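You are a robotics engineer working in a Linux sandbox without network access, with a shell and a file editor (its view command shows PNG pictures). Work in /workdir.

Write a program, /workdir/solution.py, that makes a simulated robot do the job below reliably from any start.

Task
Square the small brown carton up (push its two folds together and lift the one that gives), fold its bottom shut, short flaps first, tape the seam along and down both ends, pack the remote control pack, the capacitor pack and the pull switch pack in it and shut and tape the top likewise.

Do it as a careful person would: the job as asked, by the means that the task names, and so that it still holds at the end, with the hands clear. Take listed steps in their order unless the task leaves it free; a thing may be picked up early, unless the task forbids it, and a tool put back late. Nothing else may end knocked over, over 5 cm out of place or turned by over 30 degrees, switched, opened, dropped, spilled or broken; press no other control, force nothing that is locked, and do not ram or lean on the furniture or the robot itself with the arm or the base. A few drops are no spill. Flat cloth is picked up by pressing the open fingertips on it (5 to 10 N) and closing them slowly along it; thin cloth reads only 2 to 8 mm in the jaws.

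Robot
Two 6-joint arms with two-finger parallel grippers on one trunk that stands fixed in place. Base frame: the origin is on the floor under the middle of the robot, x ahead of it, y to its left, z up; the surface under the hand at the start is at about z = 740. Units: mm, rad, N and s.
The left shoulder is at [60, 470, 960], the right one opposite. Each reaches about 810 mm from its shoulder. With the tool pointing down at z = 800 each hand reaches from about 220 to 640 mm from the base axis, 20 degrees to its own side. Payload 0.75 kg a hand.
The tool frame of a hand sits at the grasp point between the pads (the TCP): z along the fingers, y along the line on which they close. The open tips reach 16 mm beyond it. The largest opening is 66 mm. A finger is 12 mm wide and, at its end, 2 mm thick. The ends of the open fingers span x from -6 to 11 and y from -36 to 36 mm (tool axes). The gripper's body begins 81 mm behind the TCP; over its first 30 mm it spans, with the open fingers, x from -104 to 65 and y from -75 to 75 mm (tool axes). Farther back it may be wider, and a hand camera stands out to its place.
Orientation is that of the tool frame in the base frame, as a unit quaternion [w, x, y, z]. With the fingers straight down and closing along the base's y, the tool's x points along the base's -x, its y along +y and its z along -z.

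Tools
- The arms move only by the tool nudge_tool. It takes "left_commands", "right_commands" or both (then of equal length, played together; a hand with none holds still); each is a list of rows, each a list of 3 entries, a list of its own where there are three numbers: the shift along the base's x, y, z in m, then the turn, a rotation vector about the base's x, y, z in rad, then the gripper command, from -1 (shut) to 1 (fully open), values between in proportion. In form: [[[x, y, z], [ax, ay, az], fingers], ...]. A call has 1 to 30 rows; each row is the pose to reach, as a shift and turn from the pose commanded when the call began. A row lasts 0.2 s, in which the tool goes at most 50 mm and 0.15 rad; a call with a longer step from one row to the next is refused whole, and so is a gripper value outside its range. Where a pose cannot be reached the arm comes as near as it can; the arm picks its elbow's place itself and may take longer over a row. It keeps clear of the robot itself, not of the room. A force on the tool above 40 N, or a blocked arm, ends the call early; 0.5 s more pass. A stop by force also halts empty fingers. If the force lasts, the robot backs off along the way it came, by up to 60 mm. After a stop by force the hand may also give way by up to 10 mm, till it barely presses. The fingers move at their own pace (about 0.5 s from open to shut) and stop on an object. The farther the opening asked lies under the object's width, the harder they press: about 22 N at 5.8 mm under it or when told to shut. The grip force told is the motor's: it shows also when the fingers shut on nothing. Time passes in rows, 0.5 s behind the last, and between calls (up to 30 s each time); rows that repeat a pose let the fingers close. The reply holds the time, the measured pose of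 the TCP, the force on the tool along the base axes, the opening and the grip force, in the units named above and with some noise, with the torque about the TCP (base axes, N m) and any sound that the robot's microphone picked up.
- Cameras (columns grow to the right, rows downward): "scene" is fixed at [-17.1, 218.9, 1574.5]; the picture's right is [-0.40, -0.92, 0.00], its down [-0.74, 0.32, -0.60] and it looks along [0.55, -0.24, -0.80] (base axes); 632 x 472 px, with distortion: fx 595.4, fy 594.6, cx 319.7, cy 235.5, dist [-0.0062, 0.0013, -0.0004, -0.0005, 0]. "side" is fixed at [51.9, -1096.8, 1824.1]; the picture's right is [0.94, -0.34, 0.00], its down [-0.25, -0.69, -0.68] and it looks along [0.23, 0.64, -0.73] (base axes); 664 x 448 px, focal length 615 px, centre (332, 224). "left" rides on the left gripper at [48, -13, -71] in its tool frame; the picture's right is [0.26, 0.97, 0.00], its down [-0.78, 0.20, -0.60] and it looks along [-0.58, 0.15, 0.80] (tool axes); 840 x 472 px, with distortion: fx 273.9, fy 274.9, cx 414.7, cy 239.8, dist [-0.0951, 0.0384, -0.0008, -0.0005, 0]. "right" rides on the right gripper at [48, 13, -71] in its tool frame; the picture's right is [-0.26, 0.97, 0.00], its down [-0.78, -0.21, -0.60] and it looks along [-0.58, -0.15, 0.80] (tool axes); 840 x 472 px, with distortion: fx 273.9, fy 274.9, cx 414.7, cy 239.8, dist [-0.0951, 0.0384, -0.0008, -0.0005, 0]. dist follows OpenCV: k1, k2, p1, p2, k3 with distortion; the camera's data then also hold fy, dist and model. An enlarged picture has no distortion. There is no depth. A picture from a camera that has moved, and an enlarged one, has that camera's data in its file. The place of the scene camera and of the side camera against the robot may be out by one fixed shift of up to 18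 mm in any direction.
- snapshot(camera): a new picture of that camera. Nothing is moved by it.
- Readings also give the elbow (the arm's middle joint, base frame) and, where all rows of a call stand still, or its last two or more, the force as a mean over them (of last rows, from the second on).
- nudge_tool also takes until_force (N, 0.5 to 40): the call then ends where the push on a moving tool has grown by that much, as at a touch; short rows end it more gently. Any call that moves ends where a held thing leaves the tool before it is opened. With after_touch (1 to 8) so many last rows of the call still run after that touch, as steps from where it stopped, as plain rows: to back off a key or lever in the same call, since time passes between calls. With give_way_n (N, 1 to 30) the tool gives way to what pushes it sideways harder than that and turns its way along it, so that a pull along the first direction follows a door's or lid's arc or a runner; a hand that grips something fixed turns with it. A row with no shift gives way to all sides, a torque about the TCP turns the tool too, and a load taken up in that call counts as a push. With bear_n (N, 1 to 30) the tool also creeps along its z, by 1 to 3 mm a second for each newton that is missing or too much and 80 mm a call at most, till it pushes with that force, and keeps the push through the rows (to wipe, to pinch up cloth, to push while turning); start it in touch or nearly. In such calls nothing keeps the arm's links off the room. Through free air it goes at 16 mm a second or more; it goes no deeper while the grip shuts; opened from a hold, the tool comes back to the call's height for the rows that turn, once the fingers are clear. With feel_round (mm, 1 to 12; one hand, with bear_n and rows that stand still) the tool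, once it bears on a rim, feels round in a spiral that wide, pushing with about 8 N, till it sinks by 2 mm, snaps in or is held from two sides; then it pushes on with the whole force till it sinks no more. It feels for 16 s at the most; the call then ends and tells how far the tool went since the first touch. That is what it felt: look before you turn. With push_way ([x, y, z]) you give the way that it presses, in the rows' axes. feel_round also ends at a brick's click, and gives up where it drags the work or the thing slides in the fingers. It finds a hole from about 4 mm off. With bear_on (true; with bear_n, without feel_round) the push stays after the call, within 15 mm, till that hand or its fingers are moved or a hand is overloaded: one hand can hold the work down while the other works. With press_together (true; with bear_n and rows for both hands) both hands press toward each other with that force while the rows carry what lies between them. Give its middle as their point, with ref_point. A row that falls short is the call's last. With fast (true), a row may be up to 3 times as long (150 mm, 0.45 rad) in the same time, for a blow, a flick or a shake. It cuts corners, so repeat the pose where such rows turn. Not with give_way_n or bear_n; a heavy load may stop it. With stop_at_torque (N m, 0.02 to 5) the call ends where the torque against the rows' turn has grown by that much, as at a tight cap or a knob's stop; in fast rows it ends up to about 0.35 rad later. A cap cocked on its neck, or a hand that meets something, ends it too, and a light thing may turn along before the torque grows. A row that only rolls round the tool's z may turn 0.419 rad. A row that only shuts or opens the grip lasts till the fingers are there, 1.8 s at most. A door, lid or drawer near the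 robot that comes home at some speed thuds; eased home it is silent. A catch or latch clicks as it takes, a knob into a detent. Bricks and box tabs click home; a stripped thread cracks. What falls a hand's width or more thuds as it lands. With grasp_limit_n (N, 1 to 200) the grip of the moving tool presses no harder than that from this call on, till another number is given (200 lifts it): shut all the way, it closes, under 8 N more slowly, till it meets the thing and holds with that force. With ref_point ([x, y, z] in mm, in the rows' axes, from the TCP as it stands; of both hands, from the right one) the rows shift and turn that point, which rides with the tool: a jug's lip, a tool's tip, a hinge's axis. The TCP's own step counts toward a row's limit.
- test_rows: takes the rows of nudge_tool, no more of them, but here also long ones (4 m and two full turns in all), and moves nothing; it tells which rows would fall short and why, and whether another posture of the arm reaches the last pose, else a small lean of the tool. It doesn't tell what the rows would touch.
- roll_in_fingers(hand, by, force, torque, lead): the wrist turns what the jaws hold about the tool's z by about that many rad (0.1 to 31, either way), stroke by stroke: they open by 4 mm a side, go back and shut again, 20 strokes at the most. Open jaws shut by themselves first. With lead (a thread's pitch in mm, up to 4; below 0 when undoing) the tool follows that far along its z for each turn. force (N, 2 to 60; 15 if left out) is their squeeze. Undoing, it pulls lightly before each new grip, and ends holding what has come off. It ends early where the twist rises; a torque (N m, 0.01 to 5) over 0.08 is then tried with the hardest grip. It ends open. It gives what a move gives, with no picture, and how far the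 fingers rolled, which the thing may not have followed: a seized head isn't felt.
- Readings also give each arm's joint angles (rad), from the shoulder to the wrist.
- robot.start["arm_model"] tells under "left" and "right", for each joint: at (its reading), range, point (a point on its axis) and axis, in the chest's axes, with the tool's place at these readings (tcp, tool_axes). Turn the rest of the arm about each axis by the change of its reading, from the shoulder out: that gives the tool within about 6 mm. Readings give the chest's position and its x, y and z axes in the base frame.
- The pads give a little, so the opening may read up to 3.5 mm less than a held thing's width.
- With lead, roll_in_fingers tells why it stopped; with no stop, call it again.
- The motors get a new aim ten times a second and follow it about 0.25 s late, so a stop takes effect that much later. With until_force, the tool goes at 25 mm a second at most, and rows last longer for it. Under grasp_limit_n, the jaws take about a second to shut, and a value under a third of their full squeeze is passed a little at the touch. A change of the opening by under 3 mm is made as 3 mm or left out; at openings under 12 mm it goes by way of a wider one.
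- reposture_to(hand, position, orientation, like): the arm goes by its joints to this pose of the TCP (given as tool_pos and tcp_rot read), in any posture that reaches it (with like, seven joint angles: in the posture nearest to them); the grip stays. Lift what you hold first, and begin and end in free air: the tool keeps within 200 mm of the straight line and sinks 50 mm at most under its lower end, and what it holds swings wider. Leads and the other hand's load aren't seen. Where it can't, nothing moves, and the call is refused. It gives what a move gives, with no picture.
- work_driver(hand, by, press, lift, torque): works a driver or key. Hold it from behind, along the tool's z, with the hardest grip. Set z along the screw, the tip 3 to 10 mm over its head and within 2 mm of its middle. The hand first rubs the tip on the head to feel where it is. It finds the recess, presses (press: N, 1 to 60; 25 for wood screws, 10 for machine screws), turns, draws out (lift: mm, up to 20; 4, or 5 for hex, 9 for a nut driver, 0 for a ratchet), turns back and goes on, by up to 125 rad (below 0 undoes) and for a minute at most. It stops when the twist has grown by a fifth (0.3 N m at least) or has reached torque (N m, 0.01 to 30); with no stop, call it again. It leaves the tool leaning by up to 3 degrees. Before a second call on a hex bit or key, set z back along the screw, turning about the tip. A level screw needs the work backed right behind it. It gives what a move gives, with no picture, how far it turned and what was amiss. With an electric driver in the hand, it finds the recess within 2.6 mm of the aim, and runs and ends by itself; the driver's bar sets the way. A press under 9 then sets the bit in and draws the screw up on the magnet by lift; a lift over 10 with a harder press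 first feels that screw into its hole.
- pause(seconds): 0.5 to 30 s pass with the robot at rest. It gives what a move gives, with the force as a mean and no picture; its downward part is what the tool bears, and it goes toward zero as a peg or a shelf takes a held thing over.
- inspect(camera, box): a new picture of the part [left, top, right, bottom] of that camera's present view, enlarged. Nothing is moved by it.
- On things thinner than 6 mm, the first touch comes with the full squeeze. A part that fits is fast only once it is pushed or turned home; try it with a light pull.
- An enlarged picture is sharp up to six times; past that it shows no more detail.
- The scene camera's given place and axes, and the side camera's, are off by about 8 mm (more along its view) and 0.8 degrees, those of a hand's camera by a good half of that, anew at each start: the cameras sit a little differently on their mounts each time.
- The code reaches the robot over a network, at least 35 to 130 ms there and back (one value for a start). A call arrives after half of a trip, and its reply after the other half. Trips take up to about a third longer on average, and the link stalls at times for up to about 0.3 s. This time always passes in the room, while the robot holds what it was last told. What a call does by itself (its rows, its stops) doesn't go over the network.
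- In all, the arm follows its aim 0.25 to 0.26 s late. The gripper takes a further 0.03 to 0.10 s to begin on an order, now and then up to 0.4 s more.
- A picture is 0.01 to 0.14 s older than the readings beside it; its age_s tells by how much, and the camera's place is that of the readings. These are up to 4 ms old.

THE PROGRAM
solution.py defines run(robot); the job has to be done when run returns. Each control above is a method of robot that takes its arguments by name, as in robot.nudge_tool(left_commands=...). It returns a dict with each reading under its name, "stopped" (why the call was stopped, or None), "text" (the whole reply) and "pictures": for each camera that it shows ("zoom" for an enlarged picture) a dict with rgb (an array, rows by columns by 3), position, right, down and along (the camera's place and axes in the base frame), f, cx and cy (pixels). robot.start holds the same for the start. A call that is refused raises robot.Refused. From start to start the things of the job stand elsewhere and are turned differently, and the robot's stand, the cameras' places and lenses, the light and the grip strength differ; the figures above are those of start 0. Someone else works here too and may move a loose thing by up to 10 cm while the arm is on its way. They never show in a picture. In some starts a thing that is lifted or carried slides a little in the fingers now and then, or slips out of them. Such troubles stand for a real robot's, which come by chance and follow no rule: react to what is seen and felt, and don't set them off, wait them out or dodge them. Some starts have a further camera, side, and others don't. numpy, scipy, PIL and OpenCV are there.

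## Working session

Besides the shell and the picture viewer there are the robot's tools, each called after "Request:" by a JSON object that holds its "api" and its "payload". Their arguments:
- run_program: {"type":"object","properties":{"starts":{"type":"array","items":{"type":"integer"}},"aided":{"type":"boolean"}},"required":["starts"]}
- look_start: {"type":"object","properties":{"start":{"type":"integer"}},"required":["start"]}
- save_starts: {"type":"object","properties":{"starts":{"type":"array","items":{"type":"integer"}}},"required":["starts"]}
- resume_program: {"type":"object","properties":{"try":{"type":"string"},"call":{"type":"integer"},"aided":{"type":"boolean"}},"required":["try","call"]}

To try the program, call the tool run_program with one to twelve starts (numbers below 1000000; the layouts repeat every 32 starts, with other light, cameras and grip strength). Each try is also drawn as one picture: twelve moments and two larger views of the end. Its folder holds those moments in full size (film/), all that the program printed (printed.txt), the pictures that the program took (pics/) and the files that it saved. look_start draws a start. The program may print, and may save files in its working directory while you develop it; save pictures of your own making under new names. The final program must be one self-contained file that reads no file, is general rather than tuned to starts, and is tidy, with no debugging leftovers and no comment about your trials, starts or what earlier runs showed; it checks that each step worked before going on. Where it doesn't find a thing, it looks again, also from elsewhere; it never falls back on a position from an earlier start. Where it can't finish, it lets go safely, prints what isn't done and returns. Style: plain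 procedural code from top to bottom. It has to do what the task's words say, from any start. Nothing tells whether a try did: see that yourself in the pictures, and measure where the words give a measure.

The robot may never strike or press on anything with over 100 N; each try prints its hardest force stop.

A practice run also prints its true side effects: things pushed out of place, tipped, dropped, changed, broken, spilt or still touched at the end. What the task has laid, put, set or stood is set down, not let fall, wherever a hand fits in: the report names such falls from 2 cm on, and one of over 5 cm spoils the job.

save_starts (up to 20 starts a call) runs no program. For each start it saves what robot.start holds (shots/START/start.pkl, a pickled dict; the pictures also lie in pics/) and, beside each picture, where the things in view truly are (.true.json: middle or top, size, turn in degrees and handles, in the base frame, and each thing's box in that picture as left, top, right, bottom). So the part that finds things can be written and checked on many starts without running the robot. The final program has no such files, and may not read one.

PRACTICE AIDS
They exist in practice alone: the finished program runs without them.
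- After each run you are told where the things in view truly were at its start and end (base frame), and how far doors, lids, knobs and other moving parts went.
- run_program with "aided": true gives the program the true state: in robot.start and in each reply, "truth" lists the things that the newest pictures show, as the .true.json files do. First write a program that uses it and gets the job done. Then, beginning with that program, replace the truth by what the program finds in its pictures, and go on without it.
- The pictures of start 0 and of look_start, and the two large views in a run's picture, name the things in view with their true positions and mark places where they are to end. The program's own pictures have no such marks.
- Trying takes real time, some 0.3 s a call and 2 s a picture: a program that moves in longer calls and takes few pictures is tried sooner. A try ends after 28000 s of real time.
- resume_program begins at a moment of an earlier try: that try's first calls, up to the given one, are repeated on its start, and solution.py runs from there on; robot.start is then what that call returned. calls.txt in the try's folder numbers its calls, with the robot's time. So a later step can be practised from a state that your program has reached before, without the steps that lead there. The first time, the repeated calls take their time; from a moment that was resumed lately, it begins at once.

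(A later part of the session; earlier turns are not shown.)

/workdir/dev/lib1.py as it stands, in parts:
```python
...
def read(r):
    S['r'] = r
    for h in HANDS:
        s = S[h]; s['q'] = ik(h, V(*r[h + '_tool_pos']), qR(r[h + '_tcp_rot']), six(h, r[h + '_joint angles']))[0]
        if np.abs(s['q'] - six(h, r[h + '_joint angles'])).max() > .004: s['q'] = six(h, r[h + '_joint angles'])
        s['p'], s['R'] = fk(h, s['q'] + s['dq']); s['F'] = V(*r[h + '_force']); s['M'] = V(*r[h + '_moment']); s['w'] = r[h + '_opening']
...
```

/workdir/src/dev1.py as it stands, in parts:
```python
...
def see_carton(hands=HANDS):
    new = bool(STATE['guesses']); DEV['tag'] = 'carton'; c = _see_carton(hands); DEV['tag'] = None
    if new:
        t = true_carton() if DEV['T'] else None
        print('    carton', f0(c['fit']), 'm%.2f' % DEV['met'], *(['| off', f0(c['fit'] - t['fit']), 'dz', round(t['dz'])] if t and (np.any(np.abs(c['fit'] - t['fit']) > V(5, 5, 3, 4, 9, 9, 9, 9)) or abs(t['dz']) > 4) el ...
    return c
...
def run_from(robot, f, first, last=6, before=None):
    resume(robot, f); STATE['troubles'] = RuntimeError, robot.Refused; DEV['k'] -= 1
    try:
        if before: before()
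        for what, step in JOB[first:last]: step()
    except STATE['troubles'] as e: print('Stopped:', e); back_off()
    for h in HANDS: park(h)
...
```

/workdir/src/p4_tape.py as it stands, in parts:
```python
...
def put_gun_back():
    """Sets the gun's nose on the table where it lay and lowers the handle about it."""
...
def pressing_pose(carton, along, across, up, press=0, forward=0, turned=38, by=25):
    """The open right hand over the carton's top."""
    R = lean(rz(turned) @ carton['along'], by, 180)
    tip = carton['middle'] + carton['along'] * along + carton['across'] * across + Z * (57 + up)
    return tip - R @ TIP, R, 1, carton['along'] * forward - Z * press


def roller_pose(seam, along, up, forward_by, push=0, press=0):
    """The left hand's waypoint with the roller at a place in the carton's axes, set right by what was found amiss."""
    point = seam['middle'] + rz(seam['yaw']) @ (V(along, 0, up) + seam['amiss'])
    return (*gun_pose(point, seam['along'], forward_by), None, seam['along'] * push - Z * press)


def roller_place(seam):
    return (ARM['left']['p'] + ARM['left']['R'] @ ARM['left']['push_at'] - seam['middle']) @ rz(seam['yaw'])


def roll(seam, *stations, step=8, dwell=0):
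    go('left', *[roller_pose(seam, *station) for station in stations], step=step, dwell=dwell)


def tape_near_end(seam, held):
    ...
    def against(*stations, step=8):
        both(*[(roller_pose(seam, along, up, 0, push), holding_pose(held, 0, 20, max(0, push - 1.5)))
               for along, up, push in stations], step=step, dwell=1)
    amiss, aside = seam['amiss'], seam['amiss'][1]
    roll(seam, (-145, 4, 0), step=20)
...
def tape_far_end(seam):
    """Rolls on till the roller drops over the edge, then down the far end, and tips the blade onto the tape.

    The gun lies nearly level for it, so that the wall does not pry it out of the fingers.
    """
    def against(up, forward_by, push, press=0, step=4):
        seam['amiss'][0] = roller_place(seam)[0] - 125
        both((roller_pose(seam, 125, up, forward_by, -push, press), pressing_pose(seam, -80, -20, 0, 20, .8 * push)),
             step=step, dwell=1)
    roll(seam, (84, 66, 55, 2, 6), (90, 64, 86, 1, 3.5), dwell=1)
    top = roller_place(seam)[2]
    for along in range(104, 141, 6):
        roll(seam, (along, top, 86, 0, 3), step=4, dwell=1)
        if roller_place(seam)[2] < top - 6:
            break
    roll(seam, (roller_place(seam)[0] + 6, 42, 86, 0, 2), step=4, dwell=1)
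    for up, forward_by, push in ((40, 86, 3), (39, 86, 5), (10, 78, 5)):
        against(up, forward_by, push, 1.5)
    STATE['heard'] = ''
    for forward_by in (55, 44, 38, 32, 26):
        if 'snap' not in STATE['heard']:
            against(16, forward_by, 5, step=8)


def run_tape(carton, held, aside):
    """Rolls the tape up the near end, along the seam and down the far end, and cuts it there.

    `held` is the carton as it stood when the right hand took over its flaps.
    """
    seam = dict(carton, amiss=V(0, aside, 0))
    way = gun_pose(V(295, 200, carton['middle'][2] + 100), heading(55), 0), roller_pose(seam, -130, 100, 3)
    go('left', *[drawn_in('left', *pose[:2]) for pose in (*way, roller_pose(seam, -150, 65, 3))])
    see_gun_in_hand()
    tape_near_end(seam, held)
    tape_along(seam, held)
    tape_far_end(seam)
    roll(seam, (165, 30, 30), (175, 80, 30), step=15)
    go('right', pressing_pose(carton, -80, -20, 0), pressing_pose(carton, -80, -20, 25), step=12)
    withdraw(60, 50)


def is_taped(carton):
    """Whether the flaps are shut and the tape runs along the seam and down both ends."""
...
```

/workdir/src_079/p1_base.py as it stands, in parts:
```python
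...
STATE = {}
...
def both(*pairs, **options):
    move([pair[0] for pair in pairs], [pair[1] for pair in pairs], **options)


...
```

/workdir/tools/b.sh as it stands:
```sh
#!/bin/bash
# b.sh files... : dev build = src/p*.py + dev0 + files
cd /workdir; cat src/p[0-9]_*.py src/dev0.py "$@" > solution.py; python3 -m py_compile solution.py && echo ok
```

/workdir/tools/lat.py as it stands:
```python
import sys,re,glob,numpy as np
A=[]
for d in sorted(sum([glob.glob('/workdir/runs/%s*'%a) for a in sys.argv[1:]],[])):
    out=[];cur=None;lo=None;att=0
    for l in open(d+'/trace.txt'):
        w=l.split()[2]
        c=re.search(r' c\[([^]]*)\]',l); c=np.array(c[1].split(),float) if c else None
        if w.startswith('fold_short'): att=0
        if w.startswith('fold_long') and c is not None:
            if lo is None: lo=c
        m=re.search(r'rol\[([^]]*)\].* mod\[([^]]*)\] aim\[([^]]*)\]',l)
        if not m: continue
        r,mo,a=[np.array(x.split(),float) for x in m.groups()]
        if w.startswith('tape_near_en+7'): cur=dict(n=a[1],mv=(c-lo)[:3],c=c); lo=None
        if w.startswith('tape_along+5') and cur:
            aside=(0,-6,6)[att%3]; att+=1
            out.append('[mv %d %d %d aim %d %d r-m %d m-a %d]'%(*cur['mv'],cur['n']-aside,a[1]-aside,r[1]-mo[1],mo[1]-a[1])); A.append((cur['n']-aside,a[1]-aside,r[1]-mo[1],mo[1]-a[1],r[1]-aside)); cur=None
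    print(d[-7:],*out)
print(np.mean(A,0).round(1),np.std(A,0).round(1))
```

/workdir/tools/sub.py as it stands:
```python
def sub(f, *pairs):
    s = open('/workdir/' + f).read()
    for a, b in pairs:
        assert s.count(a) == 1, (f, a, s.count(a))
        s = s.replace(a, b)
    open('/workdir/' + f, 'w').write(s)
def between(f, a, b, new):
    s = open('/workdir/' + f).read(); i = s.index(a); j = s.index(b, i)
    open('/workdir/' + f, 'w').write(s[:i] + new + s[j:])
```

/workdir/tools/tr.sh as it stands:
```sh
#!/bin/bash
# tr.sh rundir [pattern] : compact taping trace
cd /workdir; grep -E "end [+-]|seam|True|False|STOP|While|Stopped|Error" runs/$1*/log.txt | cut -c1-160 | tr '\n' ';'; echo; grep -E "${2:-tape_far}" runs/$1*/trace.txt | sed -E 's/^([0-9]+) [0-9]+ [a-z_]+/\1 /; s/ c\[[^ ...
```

Request:
{"api": "resume_program", "payload": {"try": "088_start42", "call": 157, "aided": true}}

```text
start 42: the program ran to its end; ended at 406 s after 61 calls; force stops 0; side effects: none; picture: runs/089_start42/film.png
truly, at the start (base frame, mm): small brown carton middle [329.0, 128.0, 742.0], turned -81.0 degrees; remote control pack middle [557.0, 46.0, 755.0], turned -95.0 degrees; small brown carton inside top [285.0, 120.0, 818.0], turned -81.0 degrees; capacitor pack middle [559.0, -139.0, 759.0], turned -79.0 degrees; pull switch pack middle [468.0, -195.0, 757.0], turned -74.0 degrees; small brown carton back wall middle [352.0, -20.0, 751.0], turned to 178.0 degrees (shut 90.0, open 0.0); small brown carton back bottom flap middle [265.0, -35.0, 751.0], turned to 0.0 degrees (shut 90.0, open 0.0); small brown carton back top flap middle [440.0, -6.0, 751.0], turned to 0.0 degrees (shut 90.0, open 0.0); small brown carton left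 wall middle [323.0, 162.0, 748.0], turned to 2.0 degrees (shut 90.0, open 0.0); small brown carton left top flap middle [407.0, 176.0, 748.0], turned to 0.0 degrees (shut 90.0, open 0.0); small brown carton front top flap middle [416.0, 142.0, 742.0], turned to 0.0 degrees (shut 90.0, open 0.0); small brown carton left bottom flap middle [239.0, 149.0, 748.0], turned to 0.0 degrees (shut 90.0, open 0.0); red tape gun middle [403.0, 417.0, 769.0], turned 19.0 degrees; small brown carton front bottom flap middle [241.0, 113.0, 742.0], turned to 0.0 degrees (shut 90.0, open 0.0)
truly, at the end (base frame, mm): small brown carton middle [277.0, 82.0, 866.0], turned -141.0 degrees; remote control pack middle [557.0, 46.0, 755.0], turned -95.0 degrees; small brown carton inside top [325.0, 22.0, 911.0], turned -141.0 degrees; capacitor pack middle [559.0, -139.0, 759.0], turned -79.0 degrees; pull switch pack middle [468.0, -195.0, 757.0], turned -74.0 degrees; small brown carton left bottom flap middle [382.0, 68.0, 913.0], turned to 90.8 degrees (shut 90.0, open 0.0); small brown carton left wall middle [412.0, 92.0, 866.0], turned to 89.6 degrees (shut 90.0, open 0.0); small brown carton front bottom flap middle [300.0, 52.0, 917.0], turned to 90.4 degrees (shut 90.0, open 0.0); red tape gun middle [406.0, 414.0, 769.0], turned 17.0 degrees; small brown carton right bottom flap middle [267.0, -24.0, 913.0], turned to 90.8 degrees (shut 90.0, open 0.0); small brown carton back wall middle [372.0, -38.0, 866.0], turned to 90.4 degrees (shut 90.0, open 0.0); small brown carton right wall middle [237.0, -48.0, 866.0], turned to 89.6 degrees (shut 90.0, open 0.0); small brown carton back bottom flap middle [348.0, -8.0, 917.0], turned to 90.4 degrees (shut 90.0, open 0.0);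 small brown carton left top flap middle [412.0, 92.0, 782.0], turned to 0.0 degrees (shut 90.0, open 0.0); small brown carton front top flap middle [277.0, 81.0, 778.0], turned to 1.3 degrees (shut 90.0, open 0.0); small brown carton right top flap middle [237.0, -48.0, 782.0], turned to -0.0 degrees (shut 90.0, open 0.0)
truly, parts that move: small brown carton back wall turns from 90 (shut) to 0 (open) degrees: 178 at the start, 90.4 to 178 on the way, 90.4 at the end; small brown carton back bottom flap turns from 90 (shut) to 0 (open) degrees: 0 at the start, -1.5 to 90.4 on the way, 90.4 at the end; small brown carton back top flap turns from 90 (shut) to 0 (open) degrees: 0 at the start, -0.6 to 4.9 on the way, -0.6 at the end; small brown carton left wall turns from 90 (shut) to 0 (open) degrees: 2 at the start, 2 to 89.6 on the way, 89.6 at the end; small brown carton left top flap turns from 90 (shut) to 0 (open) degrees: 0 at the start, 0 to 0 on the way, 0 at the end; small brown carton front top flap turns from 90 (shut) to 0 (open) degrees: 0 at the start, -4.1 to 1.3 on the way, 1.3 at the end; small brown carton left bottom flap turns from 90 (shut) to 0 (open) degrees: 0 at the start, 0 to 91.3 on the way, 90.8 at the end; small brown carton front bottom flap turns from 90 (shut) to 0 (open) degrees: 0 at the start, -1.5 to 90.4 on the way, 90.4 at the end
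```

```bash
cd /workdir; tools/tr.sh 089 tape_far; ls runs/089_start42/pics/*.png | xargs -n1 basename | tr '\n' ' '
```

```text
    seam 11;    end + ############..;    end - ############..;
170 +5 F[-4 1 -1] w22 rol[96 4 67] b46 pry-2.1 mod[97 0 60] aim[78 -1 66] rip
171 +8 F[-9 1 0] w22 rol[105 3 67] b46 pry-2.1 mod[107 -1 60] aim[93 -1 64]
172 +8 F[-7 1 -1] w22 rol[114 5 68] b46 pry-2.9 mod[116 0 59] aim[107 -1 60]
173 +8 F[-8 1 -2] w22 rol[121 4 62] b46 pry-1.9 mod[122 0 55] aim[113 -1 60]
174 +8 F[-9 0 -2] w22 rol[127 4 54] b45 pry-0.7 mod[128 -1 52] aim[119 -1 60]
175 +11 F[-10 1 -2] w22 rol[134 3 39] b46 pry-0.6 mod[135 0 37] aim[125 -1 60]
176 +13 F[-4 1 -2] w22 rol[128 5 40] b45 pry-0.5 mod[128 -1 38] aim[133 -1 42] rip
178 +13 F[15 1 -8] w22 rol[128 8 29] b44 pry0.8 mod[127 -1 31] aim[135 0 40]
180 +13 F[2 3 -2] w22 rol[127 9 28] b43 pry0.4 mod[126 -2 29] aim[128 -1 39]
182 +13 F[-1 4 -1] w22 rol[127 9 19] b43 pry0.7 mod[126 -2 20] aim[127 -2 31]
184 +13 F[-6 4 -1] w22 rol[128 11 9] b42 pry1.1 mod[126 -3 12] aim[126 -2 23] rip
186 +13 F[-5 3 -2] w22 rol[129 14 -1] b41 pry1.7 mod[125 -2 5] aim[126 -2 15]
188 +13 F[-6 3 -1] w22 rol[128 17 -8] b40 pry1.7 mod[124 -2 -2] aim[126 -2 7]
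190 +18 F[9 -1 -7] w23 rol[127 38 10] b33 pry6.0 mod[105 -1 19] aim[125 -2 -1]
191 +18 F[12 1 -2] w24 rol[132 36 12] b33 pry7.8 mod[104 -2 20] aim[124 -2 16] snap
193_left.png 214_left.png 216_left.png 218_left.png 220_left.png 222_left.png 224_left.png 226_left.png 245_left.png 247_right.png 249_left.png 251_right.png 253_left.png 255_right.png 
```

```bash
cd /workdir; cat > /tmp/e.py <<'E'
exec(open('/workdir/tools/sub.py').read())
sub('src/p4_tape.py',
("""             step=step, dwell=1)
    roll(seam, (84""","""             step=step, spin=step / 240, dwell=1)
    roll(seam, (84"""),
("(39, 86, 5), (10, 78, 5))","(39, 86, 4.5), (10, 78, 5))"))
E
python3 /tmp/e.py; cat > src/x3.py <<'E'
def main(robot):
    def once():
        run_tape(STATE['carton'], STATE['carton'], 0)
        put_gun_back()
        is_taped(see_carton())
    run_from(robot, '088_start42/08.pkl', 6, 6, once)
E
tools/b.sh src/dev1.py src/x3.py
```

```text
ok
```

Request:
{"api": "resume_program", "payload": {"try": "088_start42", "call": 157, "aided": true}}

```text
start 42: the program ran to its end; ended at 400 s after 50 calls; force stops 0; side effects: none; picture: runs/090_start42/film.png
truly, at the start (base frame, mm): small brown carton middle [329.0, 128.0, 742.0], turned -81.0 degrees; remote control pack middle [557.0, 46.0, 755.0], turned -95.0 degrees; small brown carton inside top [285.0, 120.0, 818.0], turned -81.0 degrees; capacitor pack middle [559.0, -139.0, 759.0], turned -79.0 degrees; pull switch pack middle [468.0, -195.0, 757.0], turned -74.0 degrees; small brown carton back wall middle [352.0, -20.0, 751.0], turned to 178.0 degrees (shut 90.0, open 0.0); small brown carton back bottom flap middle [265.0, -35.0, 751.0], turned to 0.0 degrees (shut 90.0, open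 0.0); small brown carton back top flap middle [440.0, -6.0, 751.0], turned to 0.0 degrees (shut 90.0, open 0.0); small brown carton left wall middle [323.0, 162.0, 748.0], turned to 2.0 degrees (shut 90.0, open 0.0); small brown carton left top flap middle [407.0, 176.0, 748.0], turned to 0.0 degrees (shut 90.0, open 0.0); small brown carton front top flap middle [416.0, 142.0, 742.0], turned to 0.0 degrees (shut 90.0, open 0.0); small brown carton left bottom flap middle [239.0, 149.0, 748.0], turned to 0.0 degrees (shut 90.0, open 0.0); red tape gun middle [403.0, 417.0, 769.0], turned 19.0 degrees; small brown carton front bottom flap middle [241.0, 113.0, 742.0], turned to 0.0 degrees (shut 90.0, open 0.0)
truly, at the end (base frame, mm): small brown carton middle [276.0, 81.0, 866.0], turned -141.0 degrees; remote control pack middle [557.0, 46.0, 755.0], turned -95.0 degrees; small brown carton inside top [324.0, 21.0, 911.0], turned -141.0 degrees; capacitor pack middle [559.0, -139.0, 759.0], turned -79.0 degrees; pull switch pack middle [468.0, -195.0, 757.0], turned -74.0 degrees; small brown carton left bottom flap middle [381.0, 67.0, 913.0], turned to 90.7 degrees (shut 90.0, open 0.0); small brown carton left wall middle [411.0, 91.0, 866.0], turned to 89.7 degrees (shut 90.0, open 0.0); small brown carton front bottom flap middle [300.0, 51.0, 917.0], turned to 90.4 degrees (shut 90.0, open 0.0); red tape gun middle [407.0, 413.0, 769.0], turned 17.0 degrees; small brown carton right bottom flap middle [267.0, -25.0, 913.0], turned to 90.8 degrees (shut 90.0, open 0.0); small brown carton back wall middle [372.0, -39.0, 866.0], turned to 90.3 degrees (shut 90.0, open 0.0); small brown carton right wall middle [237.0, -49.0, 866.0], turned to 89.7 degrees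 (shut 90.0, open 0.0); small brown carton back bottom flap middle [348.0, -9.0, 917.0], turned to 90.4 degrees (shut 90.0, open 0.0); small brown carton left top flap middle [411.0, 91.0, 782.0], turned to 0.0 degrees (shut 90.0, open 0.0); small brown carton front top flap middle [277.0, 81.0, 778.0], turned to 1.1 degrees (shut 90.0, open 0.0); small brown carton right top flap middle [237.0, -49.0, 782.0], turned to -0.0 degrees (shut 90.0, open 0.0)
truly, parts that move: small brown carton back wall turns from 90 (shut) to 0 (open) degrees: 178 at the start, 90.3 to 178 on the way, 90.3 at the end; small brown carton back bottom flap turns from 90 (shut) to 0 (open) degrees: 0 at the start, 0 to 90.4 on the way, 90.4 at the end; small brown carton back top flap turns from 90 (shut) to 0 (open) degrees: 0 at the start, -0.3 to 0 on the way, -0.3 at the end; small brown carton left wall turns from 90 (shut) to 0 (open) degrees: 2 at the start, 2 to 89.7 on the way, 89.7 at the end; small brown carton left top flap turns from 90 (shut) to 0 (open) degrees: 0 at the start, 0 to 0 on the way, 0 at the end; small brown carton front top flap turns from 90 (shut) to 0 (open) degrees: 0 at the start, -1.9 to 1.1 on the way, 1.1 at the end; small brown carton left bottom flap turns from 90 (shut) to 0 (open) degrees: 0 at the start, 0 to 91.3 on the way, 90.7 at the end; small brown carton front bottom flap turns from 90 (shut) to 0 (open) degrees: 0 at the start, 0 to 90.4 on the way, 90.4 at the end
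```

```bash
cd /workdir; tools/tr.sh 090 tape_far
```

```text
    seam 11;    end + ########......;    end - ############..;
170 +9 F[-8 0 0] w22 rol[96 3 70] b46 pry-2.8 mod[97 -1 61] aim[77 -1 66] rip rip
171 +12 F[-8 2 -1] w22 rol[104 2 70] b46 pry-2.8 mod[107 -1 61] aim[92 -1 64]
172 +12 F[-7 0 -1] w22 rol[117 3 65] b45 pry-2.4 mod[118 -2 58] aim[106 -1 61]
173 +12 F[-8 1 -2] w22 rol[120 3 62] b46 pry-2.2 mod[122 -1 55] aim[112 -1 61]
174 +12 F[-9 1 -2] w22 rol[126 3 54] b45 pry-1.0 mod[127 -2 51] aim[118 -1 61]
175 +15 F[-9 1 -2] w22 rol[136 4 38] b45 pry-0.5 mod[137 -1 36] aim[124 -1 61]
176 +17 F[-6 1 -2] w22 rol[127 2 39] b45 pry-0.3 mod[127 -3 38] aim[133 -2 42] rip
177 +17 F[14 2 -8] w22 rol[127 5 32] b44 pry-0.3 mod[126 -3 31] aim[137 -2 40]
178 +17 F[14 1 -8] w22 rol[128 16 -2] b41 pry2.0 mod[123 -2 4] aim[127 -2 39]
179 +21 F[12 0 -6] w23 rol[128 23 5] b37 pry6.4 mod[109 -3 18] aim[126 -2 10]
180 +21 F[9 1 -3] w23 rol[129 23 8] b36 pry7.1 mod[106 -5 19] aim[122 -3 16] snap
```

```bash
cd /workdir; cat > /tmp/e.py <<'E'
exec(open('/workdir/tools/sub.py').read())
s=open('src/p4_tape.py').read()
a=s.index("    def against(up, forward_by, push, press=0, step=4):"); b=s.index("def run_tape")
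s=s[:a]+'''    def against(up, forward_by, push, press=0, step=4):
        seam['amiss'][0] = roller_place(seam)[0] - 125
        both((roller_pose(seam, 125, up, forward_by, -push, press), pressing_pose(seam, -80, -20, 0, 20, .8 * push)),
             step=step, dwell=1)
    level = 81 if seam['kind'][1] else 86
    roll(seam, (84, 66, 55, 2, 6), (90, 64, level, 1, 3.5), dwell=1)
    top = roller_place(seam)[2]
    for along in range(104, 141, 6):
        roll(seam, (along, top, level, 0, 3), step=4, dwell=1)
        if roller_place(seam)[2] < top - 6:
            break
    roll(seam, (roller_place(seam)[0] + 5, 42, level, 0, 2), step=4, dwell=1)
    for up, push in ((38, 3), (30, 4.5), (20, 5), (10, 5)):
        against(up, level, push, 1.5)
        seam['amiss'][1] -= 1
    STATE['heard'] = ''
    for forward_by in (55, 44, 38, 32, 26):
        if 'snap' not in STATE['heard']:
            against(16, forward_by, 5, step=8)


'''+s[b:]
open('src/p4_tape.py','w').write(s)
E
python3 /tmp/e.py
DX=7,0,3 timeout 500 python3 tools/dry2.py 0 0 tape_far | tail -4 | cut -c1-200; tools/b.sh src/dev1.py
```

```text
0 time 876 pics 54 turn  tape None  T[333  20  41] [362 -40]4.0r37/13/12/10 [362 -40]12.0r22/0/0/12 [362 -40]12.0r22/0/0/-20 T[354   0  42]
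0 time 876 pics 54 turn  tape None  T[333  20  41] [362 -40]4.0r37/13/12/10 [362 -40]12.0r22/0/0/12 [362 -40]12.0r22/0/0/-20 T[354   0  42]
ok
```

Request:
{"api": "run_program", "payload": {"starts": [50,53,54,74,80,87], "aided": true}}

```text
start 50: the program ran to its end; ended at 1693 s after 873 calls; force stops 0; side effects: none; picture: runs/091_start50/film.png
truly, at the start (base frame, mm): small brown carton middle [389.0, 55.0, 742.0], turned -90.0 degrees; remote control pack middle [618.0, -110.0, 755.0], turned -73.0 degrees; small brown carton inside top [344.0, 55.0, 818.0], turned -90.0 degrees; capacitor pack middle [628.0, -284.0, 759.0], turned -92.0 degrees; pull switch pack middle [560.0, -266.0, 757.0], turned -87.0 degrees; small brown carton left bottom flap middle [304.0, 90.0, 748.0], turned to 0.0 degrees (shut 90.0, open 0.0); small brown carton left wall middle [389.0, 90.0, 748.0], turned to 2.0 degrees (shut 90.0, open 0.0); small brown carton right top flap middle [474.0, -131.0, 744.0], turned to -0.0 degrees (shut 90.0, open 0.0); small brown carton right wall middle [389.0, -131.0, 744.0], turned to 2.0 degrees (shut 90.0, open 0.0); small brown carton front bottom flap middle [300.0, 55.0, 742.0], turned to 0.0 degrees (shut 90.0, open 0.0); small brown carton back top flap middle [478.0, -95.0, 751.0], turned to 0.0 degrees (shut 90.0, open 0.0); small brown carton back wall middle [389.0, -95.0, 751.0], turned to 178.0 degrees (shut 90.0, open 0.0); small brown carton left top flap middle [474.0, 90.0, 748.0], turned to 0.0 degrees (shut 90.0, open 0.0); small brown carton right bottom flap middle [304.0, -130.0, 744.0], turned to -0.0 degrees (shut 90.0, open 0.0); small brown carton front top flap middle [478.0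, 54.0, 742.0], turned to 0.0 degrees (shut 90.0, open 0.0); small brown carton back bottom flap middle [300.0, -95.0, 751.0], turned to 0.0 degrees (shut 90.0, open 0.0)
truly, at the end (base frame, mm): small brown carton middle [411.0, -53.0, 792.0], turned -138.0 degrees; remote control pack middle [396.0, -7.0, 762.0], turned -138.0 degrees; small brown carton inside top [360.0, 4.0, 748.0], turned -138.0 degrees; capacitor pack middle [377.0, 63.0, 766.0], turned -138.0 degrees; pull switch pack middle [309.0, 8.0, 764.0], turned -137.0 degrees; red tape gun middle [448.0, 335.0, 769.0], turned 22.0 degrees; small brown carton left top flap middle [414.0, 52.0, 839.0], turned to 90.0 degrees (shut 90.0, open 0.0); small brown carton right top flap middle [304.0, -45.0, 839.0], turned to 90.0 degrees (shut 90.0, open 0.0); small brown carton back top flap middle [332.0, 31.0, 843.0], turned to 90.3 degrees (shut 90.0, open 0.0); small brown carton back wall middle [306.0, 60.0, 792.0], turned to 91.1 degrees (shut 90.0, open 0.0); small brown carton right wall middle [275.0, -71.0, 792.0], turned to 88.9 degrees (shut 90.0, open 0.0); small brown carton front top flap middle [386.0, -25.0, 843.0], turned to 90.3 degrees (shut 90.0, open 0.0); small brown carton left wall middle [442.0, 78.0, 792.0], turned to 88.9 degrees (shut 90.0, open 0.0); small brown carton left bottom flap middle [414.0, 52.0, 745.0], turned to 89.7 degrees (shut 90.0, open 0.0); small brown carton back bottom flap middle [332.0, 31.0, 742.0], turned to 90.0 degrees (shut 90.0, open 0.0); small brown carton front bottom flap middle [386.0, -25.0, 742.0], turned to 90.0 degrees (shut 90.0, open 0.0)
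truly, parts that move: small brown carton left bottom flap turns from 90 (shut) to 0 (open) degrees: 0 at the start, -1.3 to 141.5 on the way, 89.7 at the end; small brown carton left wall turns from 90 (shut) to 0 (open) degrees: 2 at the start, 2 to 135 on the way, 88.9 at the end; small brown carton right top flap turns from 90 (shut) to 0 (open) degrees: -0 at the start, -4.3 to 138.8 on the way, 90 at the end; small brown carton right wall turns from 90 (shut) to 0 (open) degrees: 2 at the start, 2 to 135 on the way, 88.9 at the end; small brown carton front bottom flap turns from 90 (shut) to 0 (open) degrees: 0 at the start, 0 to 90.5 on the way, 90 at the end; small brown carton back top flap turns from 90 (shut) to 0 (open) degrees: 0 at the start, -131.6 to 90.4 on the way, 90.3 at the end; small brown carton back wall turns from 90 (shut) to 0 (open) degrees: 178 at the start, 45 to 178 on the way, 91.1 at the end; small brown carton left top flap turns from 90 (shut) to 0 (open) degrees: 0 at the start, -2.7 to 134.4 on the way, 90 at the end

start 53: the program ran to its end; ended at 1684 s after 851 calls; force stops 0; side effects: none; picture: runs/091_start53/film.png
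truly, at the start (base frame, mm): small brown carton middle [396.0, 124.0, 742.0], turned -98.0 degrees; remote control pack middle [629.0, -77.0, 755.0], turned -84.0 degrees; small brown carton inside top [352.0, 130.0, 818.0], turned -98.0 degrees; capacitor pack middle [625.0, -253.0, 759.0], turned -76.0 degrees; pull switch pack middle [506.0, -250.0, 757.0], turned -81.0 degrees; small brown carton left bottom flap middle [316.0, 171.0, 748.0], turned to 0.0 degrees (shut 90.0, open 0.0); small brown carton front bottom flap middle [308.0, 136.0, 742.0], turned to 0.0 degrees (shut 90.0, open 0.0); small brown carton left wall middle [400.0, 159.0, 748.0], turned to 2.0 degrees (shut 90.0, open 0.0); small brown carton right wall middle [371.0, -59.0, 744.0], turned to 2.0 degrees (shut 90.0, open 0.0); small brown carton right bottom flap middle [287.0, -48.0, 744.0], turned to -0.0 degrees (shut 90.0, open 0.0); small brown carton back bottom flap middle [287.0, -12.0, 751.0], turned to 0.0 degrees (shut 90.0, open 0.0); small brown carton back wall middle [376.0, -24.0, 751.0], turned to 178.0 degrees (shut 90.0, open 0.0); small brown carton left top flap middle [485.0, 148.0, 748.0], turned to 0.0 degrees (shut 90.0, open 0.0); small brown carton front top flap middle [484.0, 112.0, 742.0], turned to 0.0 degrees (shut 90.0, open 0.0); small brown carton right top flap middle [455.0, -70.0, 744.0], turned to -0.0 degrees (shut 90.0, open 0.0); small brown carton back top flap middle [464.0, -36.0, 751.0], turned to 0.0 degrees (shut 90.0, open 0.0)
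truly, at the end (base frame, mm): small brown carton middle [415.0, -56.0, 792.0], turned -137.0 degrees; remote control pack middle [403.0, -10.0, 762.0], turned -140.0 degrees; small brown carton inside top [362.0, 0.0, 748.0], turned -137.0 degrees; capacitor pack middle [382.0, 62.0, 766.0], turned -133.0 degrees; pull switch pack middle [312.0, 6.0, 764.0], turned -139.0 degrees; red tape gun middle [474.0, 367.0, 769.0], turned 16.0 degrees; small brown carton right top flap middle [307.0, -51.0, 839.0], turned to 90.0 degrees (shut 90.0, open 0.0); small brown carton right wall middle [279.0, -77.0, 792.0], turned to 88.6 degrees (shut 90.0, open 0.0); small brown carton left top flap middle [416.0, 48.0, 839.0], turned to 90.0 degrees (shut 90.0, open 0.0); small brown carton front top flap middle [389.0, -28.0, 843.0], turned to 90.3 degrees (shut 90.0, open 0.0); small brown carton back top flap middle [334.0, 26.0, 843.0], turned to 90.3 degrees (shut 90.0, open 0.0); small brown carton back wall middle [307.0, 54.0, 792.0], turned to 91.4 degrees (shut 90.0, open 0.0); small brown carton left wall middle [443.0, 75.0, 792.0], turned to 88.6 degrees (shut 90.0, open 0.0); small brown carton right bottom flap middle [307.0, -51.0, 745.0], turned to 89.7 degrees (shut 90.0, open 0.0); small brown carton left bottom flap middle [416.0, 48.0, 745.0], turned to 89.7 degrees (shut 90.0, open 0.0); small brown carton front bottom flap middle [389.0, -28.0, 742.0], turned to 90.0 degrees (shut 90.0, open 0.0)
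truly, parts that move: small brown carton left bottom flap turns from 90 (shut) to 0 (open) degrees: 0 at the start, -1.3 to 141.2 on the way, 89.7 at the end; small brown carton front bottom flap turns from 90 (shut) to 0 (open) degrees: 0 at the start, 0 to 90.4 on the way, 90 at the end; small brown carton left wall turns from 90 (shut) to 0 (open) degrees: 2 at the start, 2 to 135 on the way, 88.6 at the end; small brown carton right wall turns from 90 (shut) to 0 (open) degrees: 2 at the start, 2 to 135 on the way, 88.6 at the end; small brown carton right bottom flap turns from 90 (shut) to 0 (open) degrees: -0 at the start, -1.1 to 141 on the way, 89.7 at the end; small brown carton back bottom flap turns from 90 (shut) to 0 (open) degrees: 0 at the start, 0 to 90.3 on the way, 90 at the end; small brown carton back wall turns from 90 (shut) to 0 (open) degrees: 178 at the start, 45 to 178 on the way, 91.4 at the end; small brown carton left top flap turns from 90 (shut) to 0 (open) degrees: 0 at the start, -3.8 to 134.4 on the way, 90 at the end

start 54: the program ran to its end; ended at 1074 s after 552 calls; force stops 0; side effects: none; picture: runs/091_start54/film.png
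truly, at the start (base frame, mm): small brown carton middle [364.0, 102.0, 742.0], turned -73.0 degrees; remote control pack middle [583.0, -15.0, 755.0], turned -80.0 degrees; small brown carton inside top [321.0, 89.0, 818.0], turned -73.0 degrees; capacitor pack middle [584.0, -210.0, 759.0], turned -82.0 degrees; pull switch pack middle [470.0, -260.0, 757.0], turned -70.0 degrees; small brown carton left wall middle [354.0, 136.0, 748.0], turned to 2.0 degrees (shut 90.0, open 0.0); small brown carton back bottom flap middle [323.0, -67.0, 751.0], turned to 0.0 degrees (shut 90.0, open 0.0); small brown carton left bottom flap middle [273.0, 111.0, 748.0], turned to 0.0 degrees (shut 90.0, open 0.0); small brown carton back wall middle [408.0, -41.0, 751.0], turned to 178.0 degrees (shut 90.0, open 0.0); small brown carton front bottom flap middle [279.0, 76.0, 742.0], turned to 0.0 degrees (shut 90.0, open 0.0); small brown carton left top flap middle [435.0, 161.0, 748.0], turned to 0.0 degrees (shut 90.0, open 0.0); small brown carton front top flap middle [449.0, 128.0, 742.0], turned to 0.0 degrees (shut 90.0, open 0.0); small brown carton back top flap middle [493.0, -15.0, 751.0], turned to 0.0 degrees (shut 90.0, open 0.0); red tape gun middle [421.0, 362.0, 769.0], turned 18.0 degrees
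truly, at the end (base frame, mm): small brown carton middle [406.0, -55.0, 792.0], turned -137.0 degrees; remote control pack middle [362.0, -37.0, 762.0], turned -138.0 degrees; small brown carton inside top [354.0, 2.0, 748.0], turned -137.0 degrees; capacitor pack middle [375.0, 63.0, 766.0], turned -138.0 degrees; pull switch pack middle [304.0, 5.0, 764.0], turned -136.0 degrees; red tape gun middle [419.0, 362.0, 769.0], turned 18.0 degrees; small brown carton right top flap middle [298.0, -48.0, 839.0], turned to 90.0 degrees (shut 90.0, open 0.0); small brown carton right wall middle [271.0, -75.0, 792.0], turned to 88.8 degrees (shut 90.0, open 0.0); small brown carton front top flap middle [380.0, -27.0, 843.0], turned to 90.3 degrees (shut 90.0, open 0.0); small brown carton left top flap middle [408.0, 50.0, 839.0], turned to 90.0 degrees (shut 90.0, open 0.0); small brown carton back top flap middle [326.0, 28.0, 843.0], turned to 90.3 degrees (shut 90.0, open 0.0); small brown carton left wall middle [435.0, 77.0, 792.0], turned to 88.8 degrees (shut 90.0, open 0.0); small brown carton back wall middle [300.0, 56.0, 792.0], turned to 91.2 degrees (shut 90.0, open 0.0); small brown carton left bottom flap middle [408.0, 50.0, 745.0], turned to 89.7 degrees (shut 90.0, open 0.0); small brown carton front bottom flap middle [380.0, -27.0, 742.0], turned to 90.0 degrees (shut 90.0, open 0.0); small brown carton back bottom flap middle [326.0, 28.0, 742.0], turned to 90.0 degrees (shut 90.0, open 0.0)
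truly, parts that move: small brown carton left wall turns from 90 (shut) to 0 (open) degrees: 2 at the start, 2 to 135 on the way, 88.8 at the end; small brown carton back bottom flap turns from 90 (shut) to 0 (open) degrees: 0 at the start, -0.8 to 90.4 on the way, 90 at the end; small brown carton left bottom flap turns from 90 (shut) to 0 (open) degrees: 0 at the start, -0.6 to 140.9 on the way, 89.7 at the end; small brown carton back wall turns from 90 (shut) to 0 (open) degrees: 178 at the start, 45 to 178 on the way, 91.2 at the end; small brown carton front bottom flap turns from 90 (shut) to 0 (open) degrees: 0 at the start, -1 to 90.4 on the way, 90 at the end; small brown carton left top flap turns from 90 (shut) to 0 (open) degrees: 0 at the start, -5.7 to 134.5 on the way, 90 at the end; small brown carton front top flap turns from 90 (shut) to 0 (open) degrees: 0 at the start, -134.9 to 90.3 on the way, 90.3 at the end; small brown carton back top flap turns from 90 (shut) to 0 (open) degrees: 0 at the start, -127.6 to 90.4 on the way, 90.3 at the end

start 74: the program ran to its end; ended at 1735 s after 958 calls; force stops 1, the hardest at 47 N; side effects: none; picture: runs/091_start74/film.png
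truly, at the start (base frame, mm): small brown carton middle [329.0, 128.0, 742.0], turned -81.0 degrees; remote control pack middle [557.0, 46.0, 755.0], turned -95.0 degrees; small brown carton inside top [284.0, 121.0, 818.0], turned -81.0 degrees; capacitor pack middle [559.0, -139.0, 759.0], turned -79.0 degrees; pull switch pack middle [468.0, -195.0, 757.0], turned -74.0 degrees; small brown carton right wall middle [358.0, -55.0, 744.0], turned to 2.0 degrees (shut 90.0, open 0.0); small brown carton back wall middle [352.0, -20.0, 751.0], turned to 178.0 degrees (shut 90.0, open 0.0); small brown carton right bottom flap middle [274.0, -68.0, 744.0], turned to -0.0 degrees (shut 90.0, open 0.0); small brown carton back bottom flap middle [265.0, -34.0, 751.0], turned to 0.0 degrees (shut 90.0, open 0.0); small brown carton right top flap middle [442.0, -42.0, 744.0], turned to -0.0 degrees (shut 90.0, open 0.0); small brown carton back top flap middle [440.0, -6.0, 751.0], turned to 0.0 degrees (shut 90.0, open 0.0); small brown carton left wall middle [323.0, 162.0, 748.0], turned to 2.0 degrees (shut 90.0, open 0.0); small brown carton left bottom flap middle [239.0, 149.0, 748.0], turned to 0.0 degrees (shut 90.0, open 0.0); small brown carton left top flap middle [407.0, 176.0, 748.0], turned to 0.0 degrees (shut 90.0, open 0.0); small brown carton front bottom flap middle [241.0, 114.0, 742.0], turned to 0.0 degrees (shut 90.0, open 0.0); small brown carton front top flap middle [416.0, 142.0, 742.0], turned to 0.0 degrees (shut 90.0, open 0.0)
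truly, at the end (base frame, mm): small brown carton middle [405.0, -54.0, 792.0], turned -136.0 degrees; remote control pack middle [358.0, -36.0, 762.0], turned -141.0 degrees; small brown carton inside top [352.0, 1.0, 748.0], turned -136.0 degrees; capacitor pack middle [373.0, 66.0, 766.0], turned -133.0 degrees; pull switch pack middle [302.0, 6.0, 764.0], turned -136.0 degrees; red tape gun middle [401.0, 419.0, 769.0], turned 19.0 degrees; small brown carton right top flap middle [298.0, -50.0, 839.0], turned to 90.0 degrees (shut 90.0, open 0.0); small brown carton left top flap middle [405.0, 51.0, 839.0], turned to 90.0 degrees (shut 90.0, open 0.0); small brown carton right wall middle [270.0, -77.0, 792.0], turned to 89.2 degrees (shut 90.0, open 0.0); small brown carton back top flap middle [324.0, 28.0, 843.0], turned to 90.3 degrees (shut 90.0, open 0.0); small brown carton front top flap middle [379.0, -27.0, 843.0], turned to 90.3 degrees (shut 90.0, open 0.0); small brown carton left wall middle [432.0, 78.0, 792.0], turned to 89.2 degrees (shut 90.0, open 0.0); small brown carton back wall middle [297.0, 55.0, 792.0], turned to 90.8 degrees (shut 90.0, open 0.0); small brown carton right bottom flap middle [298.0, -50.0, 745.0], turned to 89.7 degrees (shut 90.0, open 0.0); small brown carton left bottom flap middle [405.0, 51.0, 745.0], turned to 89.7 degrees (shut 90.0, open 0.0); blue plug middle [604.0, -408.0, 746.0], turned 179.0 degrees
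truly, parts that move: small brown carton right wall turns from 90 (shut) to 0 (open) degrees: 2 at the start, 2 to 135 on the way, 89.2 at the end; small brown carton back wall turns from 90 (shut) to 0 (open) degrees: 178 at the start, 45 to 178 on the way, 90.8 at the end; small brown carton right bottom flap turns from 90 (shut) to 0 (open) degrees: -0 at the start, -0.6 to 140.8 on the way, 89.7 at the end; small brown carton back bottom flap turns from 90 (shut) to 0 (open) degrees: 0 at the start, 0 to 90.3 on the way, 90 at the end; small brown carton right top flap turns from 90 (shut) to 0 (open) degrees: -0 at the start, -4 to 138.8 on the way, 90 at the end; small brown carton back top flap turns from 90 (shut) to 0 (open) degrees: 0 at the start, -129.4 to 90.4 on the way, 90.3 at the end; small brown carton left wall turns from 90 (shut) to 0 (open) degrees: 2 at the start, 2 to 135 on the way, 89.2 at the end; small brown carton left bottom flap turns from 90 (shut) to 0 (open) degrees: 0 at the start, -1 to 140.8 on the way, 89.7 at the end

start 80: the program ran to its end; ended at 956 s after 489 calls; force stops 0; side effects: none; picture: runs/091_start80/film.png
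truly, at the start (base frame, mm): small brown carton middle [346.0, 141.0, 742.0], turned -90.0 degrees; remote control pack middle [588.0, 17.0, 755.0], turned -82.0 degrees; small brown carton inside top [301.0, 141.0, 818.0], turned -90.0 degrees; capacitor pack middle [578.0, -189.0, 759.0], turned -88.0 degrees; pull switch pack middle [507.0, -141.0, 757.0], turned -91.0 degrees; small brown carton left wall middle [346.0, 176.0, 748.0], turned to 2.0 degrees (shut 90.0, open 0.0); small brown carton left top flap middle [430.0, 176.0, 748.0], turned to 0.0 degrees (shut 90.0, open 0.0); small brown carton left bottom flap middle [261.0, 176.0, 748.0], turned to 0.0 degrees (shut 90.0, open 0.0); small brown carton front top flap middle [434.0, 141.0, 742.0], turned to 0.0 degrees (shut 90.0, open 0.0); small brown carton front bottom flap middle [257.0, 141.0, 742.0], turned to 0.0 degrees (shut 90.0, open 0.0); small brown carton right bottom flap middle [261.0, -44.0, 744.0], turned to -0.0 degrees (shut 90.0, open 0.0); small brown carton back bottom flap middle [257.0, -9.0, 751.0], turned to 0.0 degrees (shut 90.0, open 0.0); small brown carton back wall middle [346.0, -9.0, 751.0], turned to 178.0 degrees (shut 90.0, open 0.0); small brown carton right wall middle [346.0, -45.0, 744.0], turned to 2.0 degrees (shut 90.0, open 0.0); red tape gun middle [426.0, 441.0, 769.0], turned 13.0 degrees; small brown carton right top flap middle [431.0, -44.0, 744.0], turned to -0.0 degrees (shut 90.0, open 0.0)
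truly, at the end (base frame, mm): small brown carton middle [395.0, -52.0, 792.0], turned -138.0 degrees; remote control pack middle [341.0, -39.0, 762.0], turned -136.0 degrees; small brown carton inside top [344.0, 5.0, 748.0], turned -138.0 degrees; capacitor pack middle [365.0, 66.0, 766.0], turned -138.0 degrees; pull switch pack middle [290.0, 7.0, 764.0], turned -137.0 degrees; red tape gun middle [419.0, 441.0, 769.0], turned 13.0 degrees; small brown carton left top flap middle [399.0, 53.0, 839.0], turned to 90.0 degrees (shut 90.0, open 0.0); small brown carton right top flap middle [288.0, -44.0, 839.0], turned to 90.0 degrees (shut 90.0, open 0.0); small brown carton back top flap middle [317.0, 33.0, 843.0], turned to 90.3 degrees (shut 90.0, open 0.0); small brown carton front top flap middle [370.0, -23.0, 843.0], turned to 90.3 degrees (shut 90.0, open 0.0); small brown carton right wall middle [259.0, -70.0, 792.0], turned to 89.0 degrees (shut 90.0, open 0.0); small brown carton left wall middle [427.0, 79.0, 792.0], turned to 89.0 degrees (shut 90.0, open 0.0); small brown carton back wall middle [291.0, 61.0, 792.0], turned to 91.0 degrees (shut 90.0, open 0.0); small brown carton left bottom flap middle [399.0, 53.0, 745.0], turned to 89.7 degrees (shut 90.0, open 0.0); blue plug middle [604.0, -408.0, 746.0], turned 179.0 degrees; small brown carton back bottom flap middle [317.0, 33.0, 742.0], turned to 90.0 degrees (shut 90.0, open 0.0)
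truly, parts that move: small brown carton left wall turns from 90 (shut) to 0 (open) degrees: 2 at the start, 2 to 135 on the way, 89 at the end; small brown carton left top flap turns from 90 (shut) to 0 (open) degrees: 0 at the start, -4.9 to 134.4 on the way, 90 at the end; small brown carton left bottom flap turns from 90 (shut) to 0 (open) degrees: 0 at the start, -1.9 to 140.9 on the way, 89.7 at the end; small brown carton front top flap turns from 90 (shut) to 0 (open) degrees: 0 at the start, -135.1 to 90.4 on the way, 90.3 at the end; small brown carton front bottom flap turns from 90 (shut) to 0 (open) degrees: 0 at the start, 0 to 90.4 on the way, 90 at the end; small brown carton right bottom flap turns from 90 (shut) to 0 (open) degrees: -0 at the start, -3 to 140.7 on the way, 89.7 at the end; small brown carton back bottom flap turns from 90 (shut) to 0 (open) degrees: 0 at the start, 0 to 90.4 on the way, 90 at the end; small brown carton back wall turns from 90 (shut) to 0 (open) degrees: 178 at the start, 45 to 178 on the way, 91 at the end

start 87: the program ran to its end; ended at 593 s after 296 calls; force stops 0; side effects: none; picture: runs/091_start87/film.png
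truly, at the start (base frame, mm): small brown carton middle [420.0, 36.0, 742.0], turned -103.0 degrees; remote control pack middle [575.0, -155.0, 755.0], turned -91.0 degrees; small brown carton inside top [377.0, 46.0, 818.0], turned -103.0 degrees; capacitor pack middle [573.0, -318.0, 759.0], turned -89.0 degrees; pull switch pack middle [469.0, -361.0, 757.0], turned -107.0 degrees; small brown carton left bottom flap middle [346.0, 89.0, 748.0], turned to 0.0 degrees (shut 90.0, open 0.0); small brown carton right top flap middle [460.0, -164.0, 744.0], turned to -0.0 degrees (shut 90.0, open 0.0); small brown carton front bottom flap middle [334.0, 56.0, 742.0], turned to 0.0 degrees (shut 90.0, open 0.0); small brown carton left wall middle [429.0, 70.0, 748.0], turned to 2.0 degrees (shut 90.0, open 0.0); small brown carton back top flap middle [472.0, -131.0, 751.0], turned to 0.0 degrees (shut 90.0, open 0.0); small brown carton right wall middle [377.0, -145.0, 744.0], turned to 2.0 degrees (shut 90.0, open 0.0); small brown carton back wall middle [386.0, -110.0, 751.0], turned to 178.0 degrees (shut 90.0, open 0.0); small brown carton back bottom flap middle [299.0, -90.0, 751.0], turned to 0.0 degrees (shut 90.0, open 0.0); small brown carton left top flap middle [511.0, 50.0, 748.0], turned to 0.0 degrees (shut 90.0, open 0.0); red tape gun middle [435.0, 243.0, 769.0], turned -2.0 degrees; small brown carton front top flap middle [507.0, 15.0, 742.0], turned to 0.0 degrees (shut 90.0, open 0.0)
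truly, at the end (base frame, mm): small brown carton middle [451.0, 108.0, 866.0], turned -130.0 degrees; remote control pack middle [575.0, -155.0, 755.0], turned -91.0 degrees; small brown carton inside top [510.0, 59.0, 911.0], turned -130.0 degrees; capacitor pack middle [573.0, -318.0, 759.0], turned -89.0 degrees; pull switch pack middle [469.0, -361.0, 757.0], turned -107.0 degrees; small brown carton front bottom flap middle [481.0, 84.0, 917.0], turned to 90.3 degrees (shut 90.0, open 0.0); red tape gun middle [439.0, 243.0, 769.0], turned -2.0 degrees; small brown carton left bottom flap middle [558.0, 115.0, 913.0], turned to 90.0 degrees (shut 90.0, open 0.0); small brown carton left wall middle [583.0, 144.0, 866.0], turned to 90.2 degrees (shut 90.0, open 0.0); small brown carton front top flap middle [451.0, 108.0, 778.0], turned to 0.1 degrees (shut 90.0, open 0.0); small brown carton right wall middle [439.0, -27.0, 866.0], turned to 90.2 degrees (shut 90.0, open 0.0); small brown carton right bottom flap middle [463.0, 3.0, 913.0], turned to 90.0 degrees (shut 90.0, open 0.0); small brown carton back bottom flap middle [540.0, 34.0, 917.0], turned to 90.3 degrees (shut 90.0, open 0.0); small brown carton left top flap middle [582.0, 144.0, 782.0], turned to 1.1 degrees (shut 90.0, open 0.0); small brown carton right top flap middle [438.0, -27.0, 782.0], turned to -0.0 degrees (shut 90.0, open 0.0); small brown carton back wall middle [570.0, 10.0, 866.0], turned to 89.8 degrees (shut 90.0, open 0.0)
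truly, parts that move: small brown carton left bottom flap turns from 90 (shut) to 0 (open) degrees: 0 at the start, -1.6 to 140.9 on the way, 90 at the end; small brown carton right top flap turns from 90 (shut) to 0 (open) degrees: -0 at the start, -0 to -0 on the way, -0 at the end; small brown carton front bottom flap turns from 90 (shut) to 0 (open) degrees: 0 at the start, 0 to 90.5 on the way, 90.3 at the end; small brown carton left wall turns from 90 (shut) to 0 (open) degrees: 2 at the start, 2 to 135 on the way, 90.2 at the end; small brown carton back top flap turns from 90 (shut) to 0 (open) degrees: 0 at the start, -0.9 to 6.4 on the way, 1.3 at the end; small brown carton right wall turns from 90 (shut) to 0 (open) degrees: 2 at the start, 2 to 135 on the way, 90.2 at the end; small brown carton back wall turns from 90 (shut) to 0 (open) degrees: 178 at the start, 45 to 178 on the way, 89.8 at the end; small brown carton back bottom flap turns from 90 (shut) to 0 (open) degrees: 0 at the start, 0 to 90.4 on the way, 90.3 at the end
```

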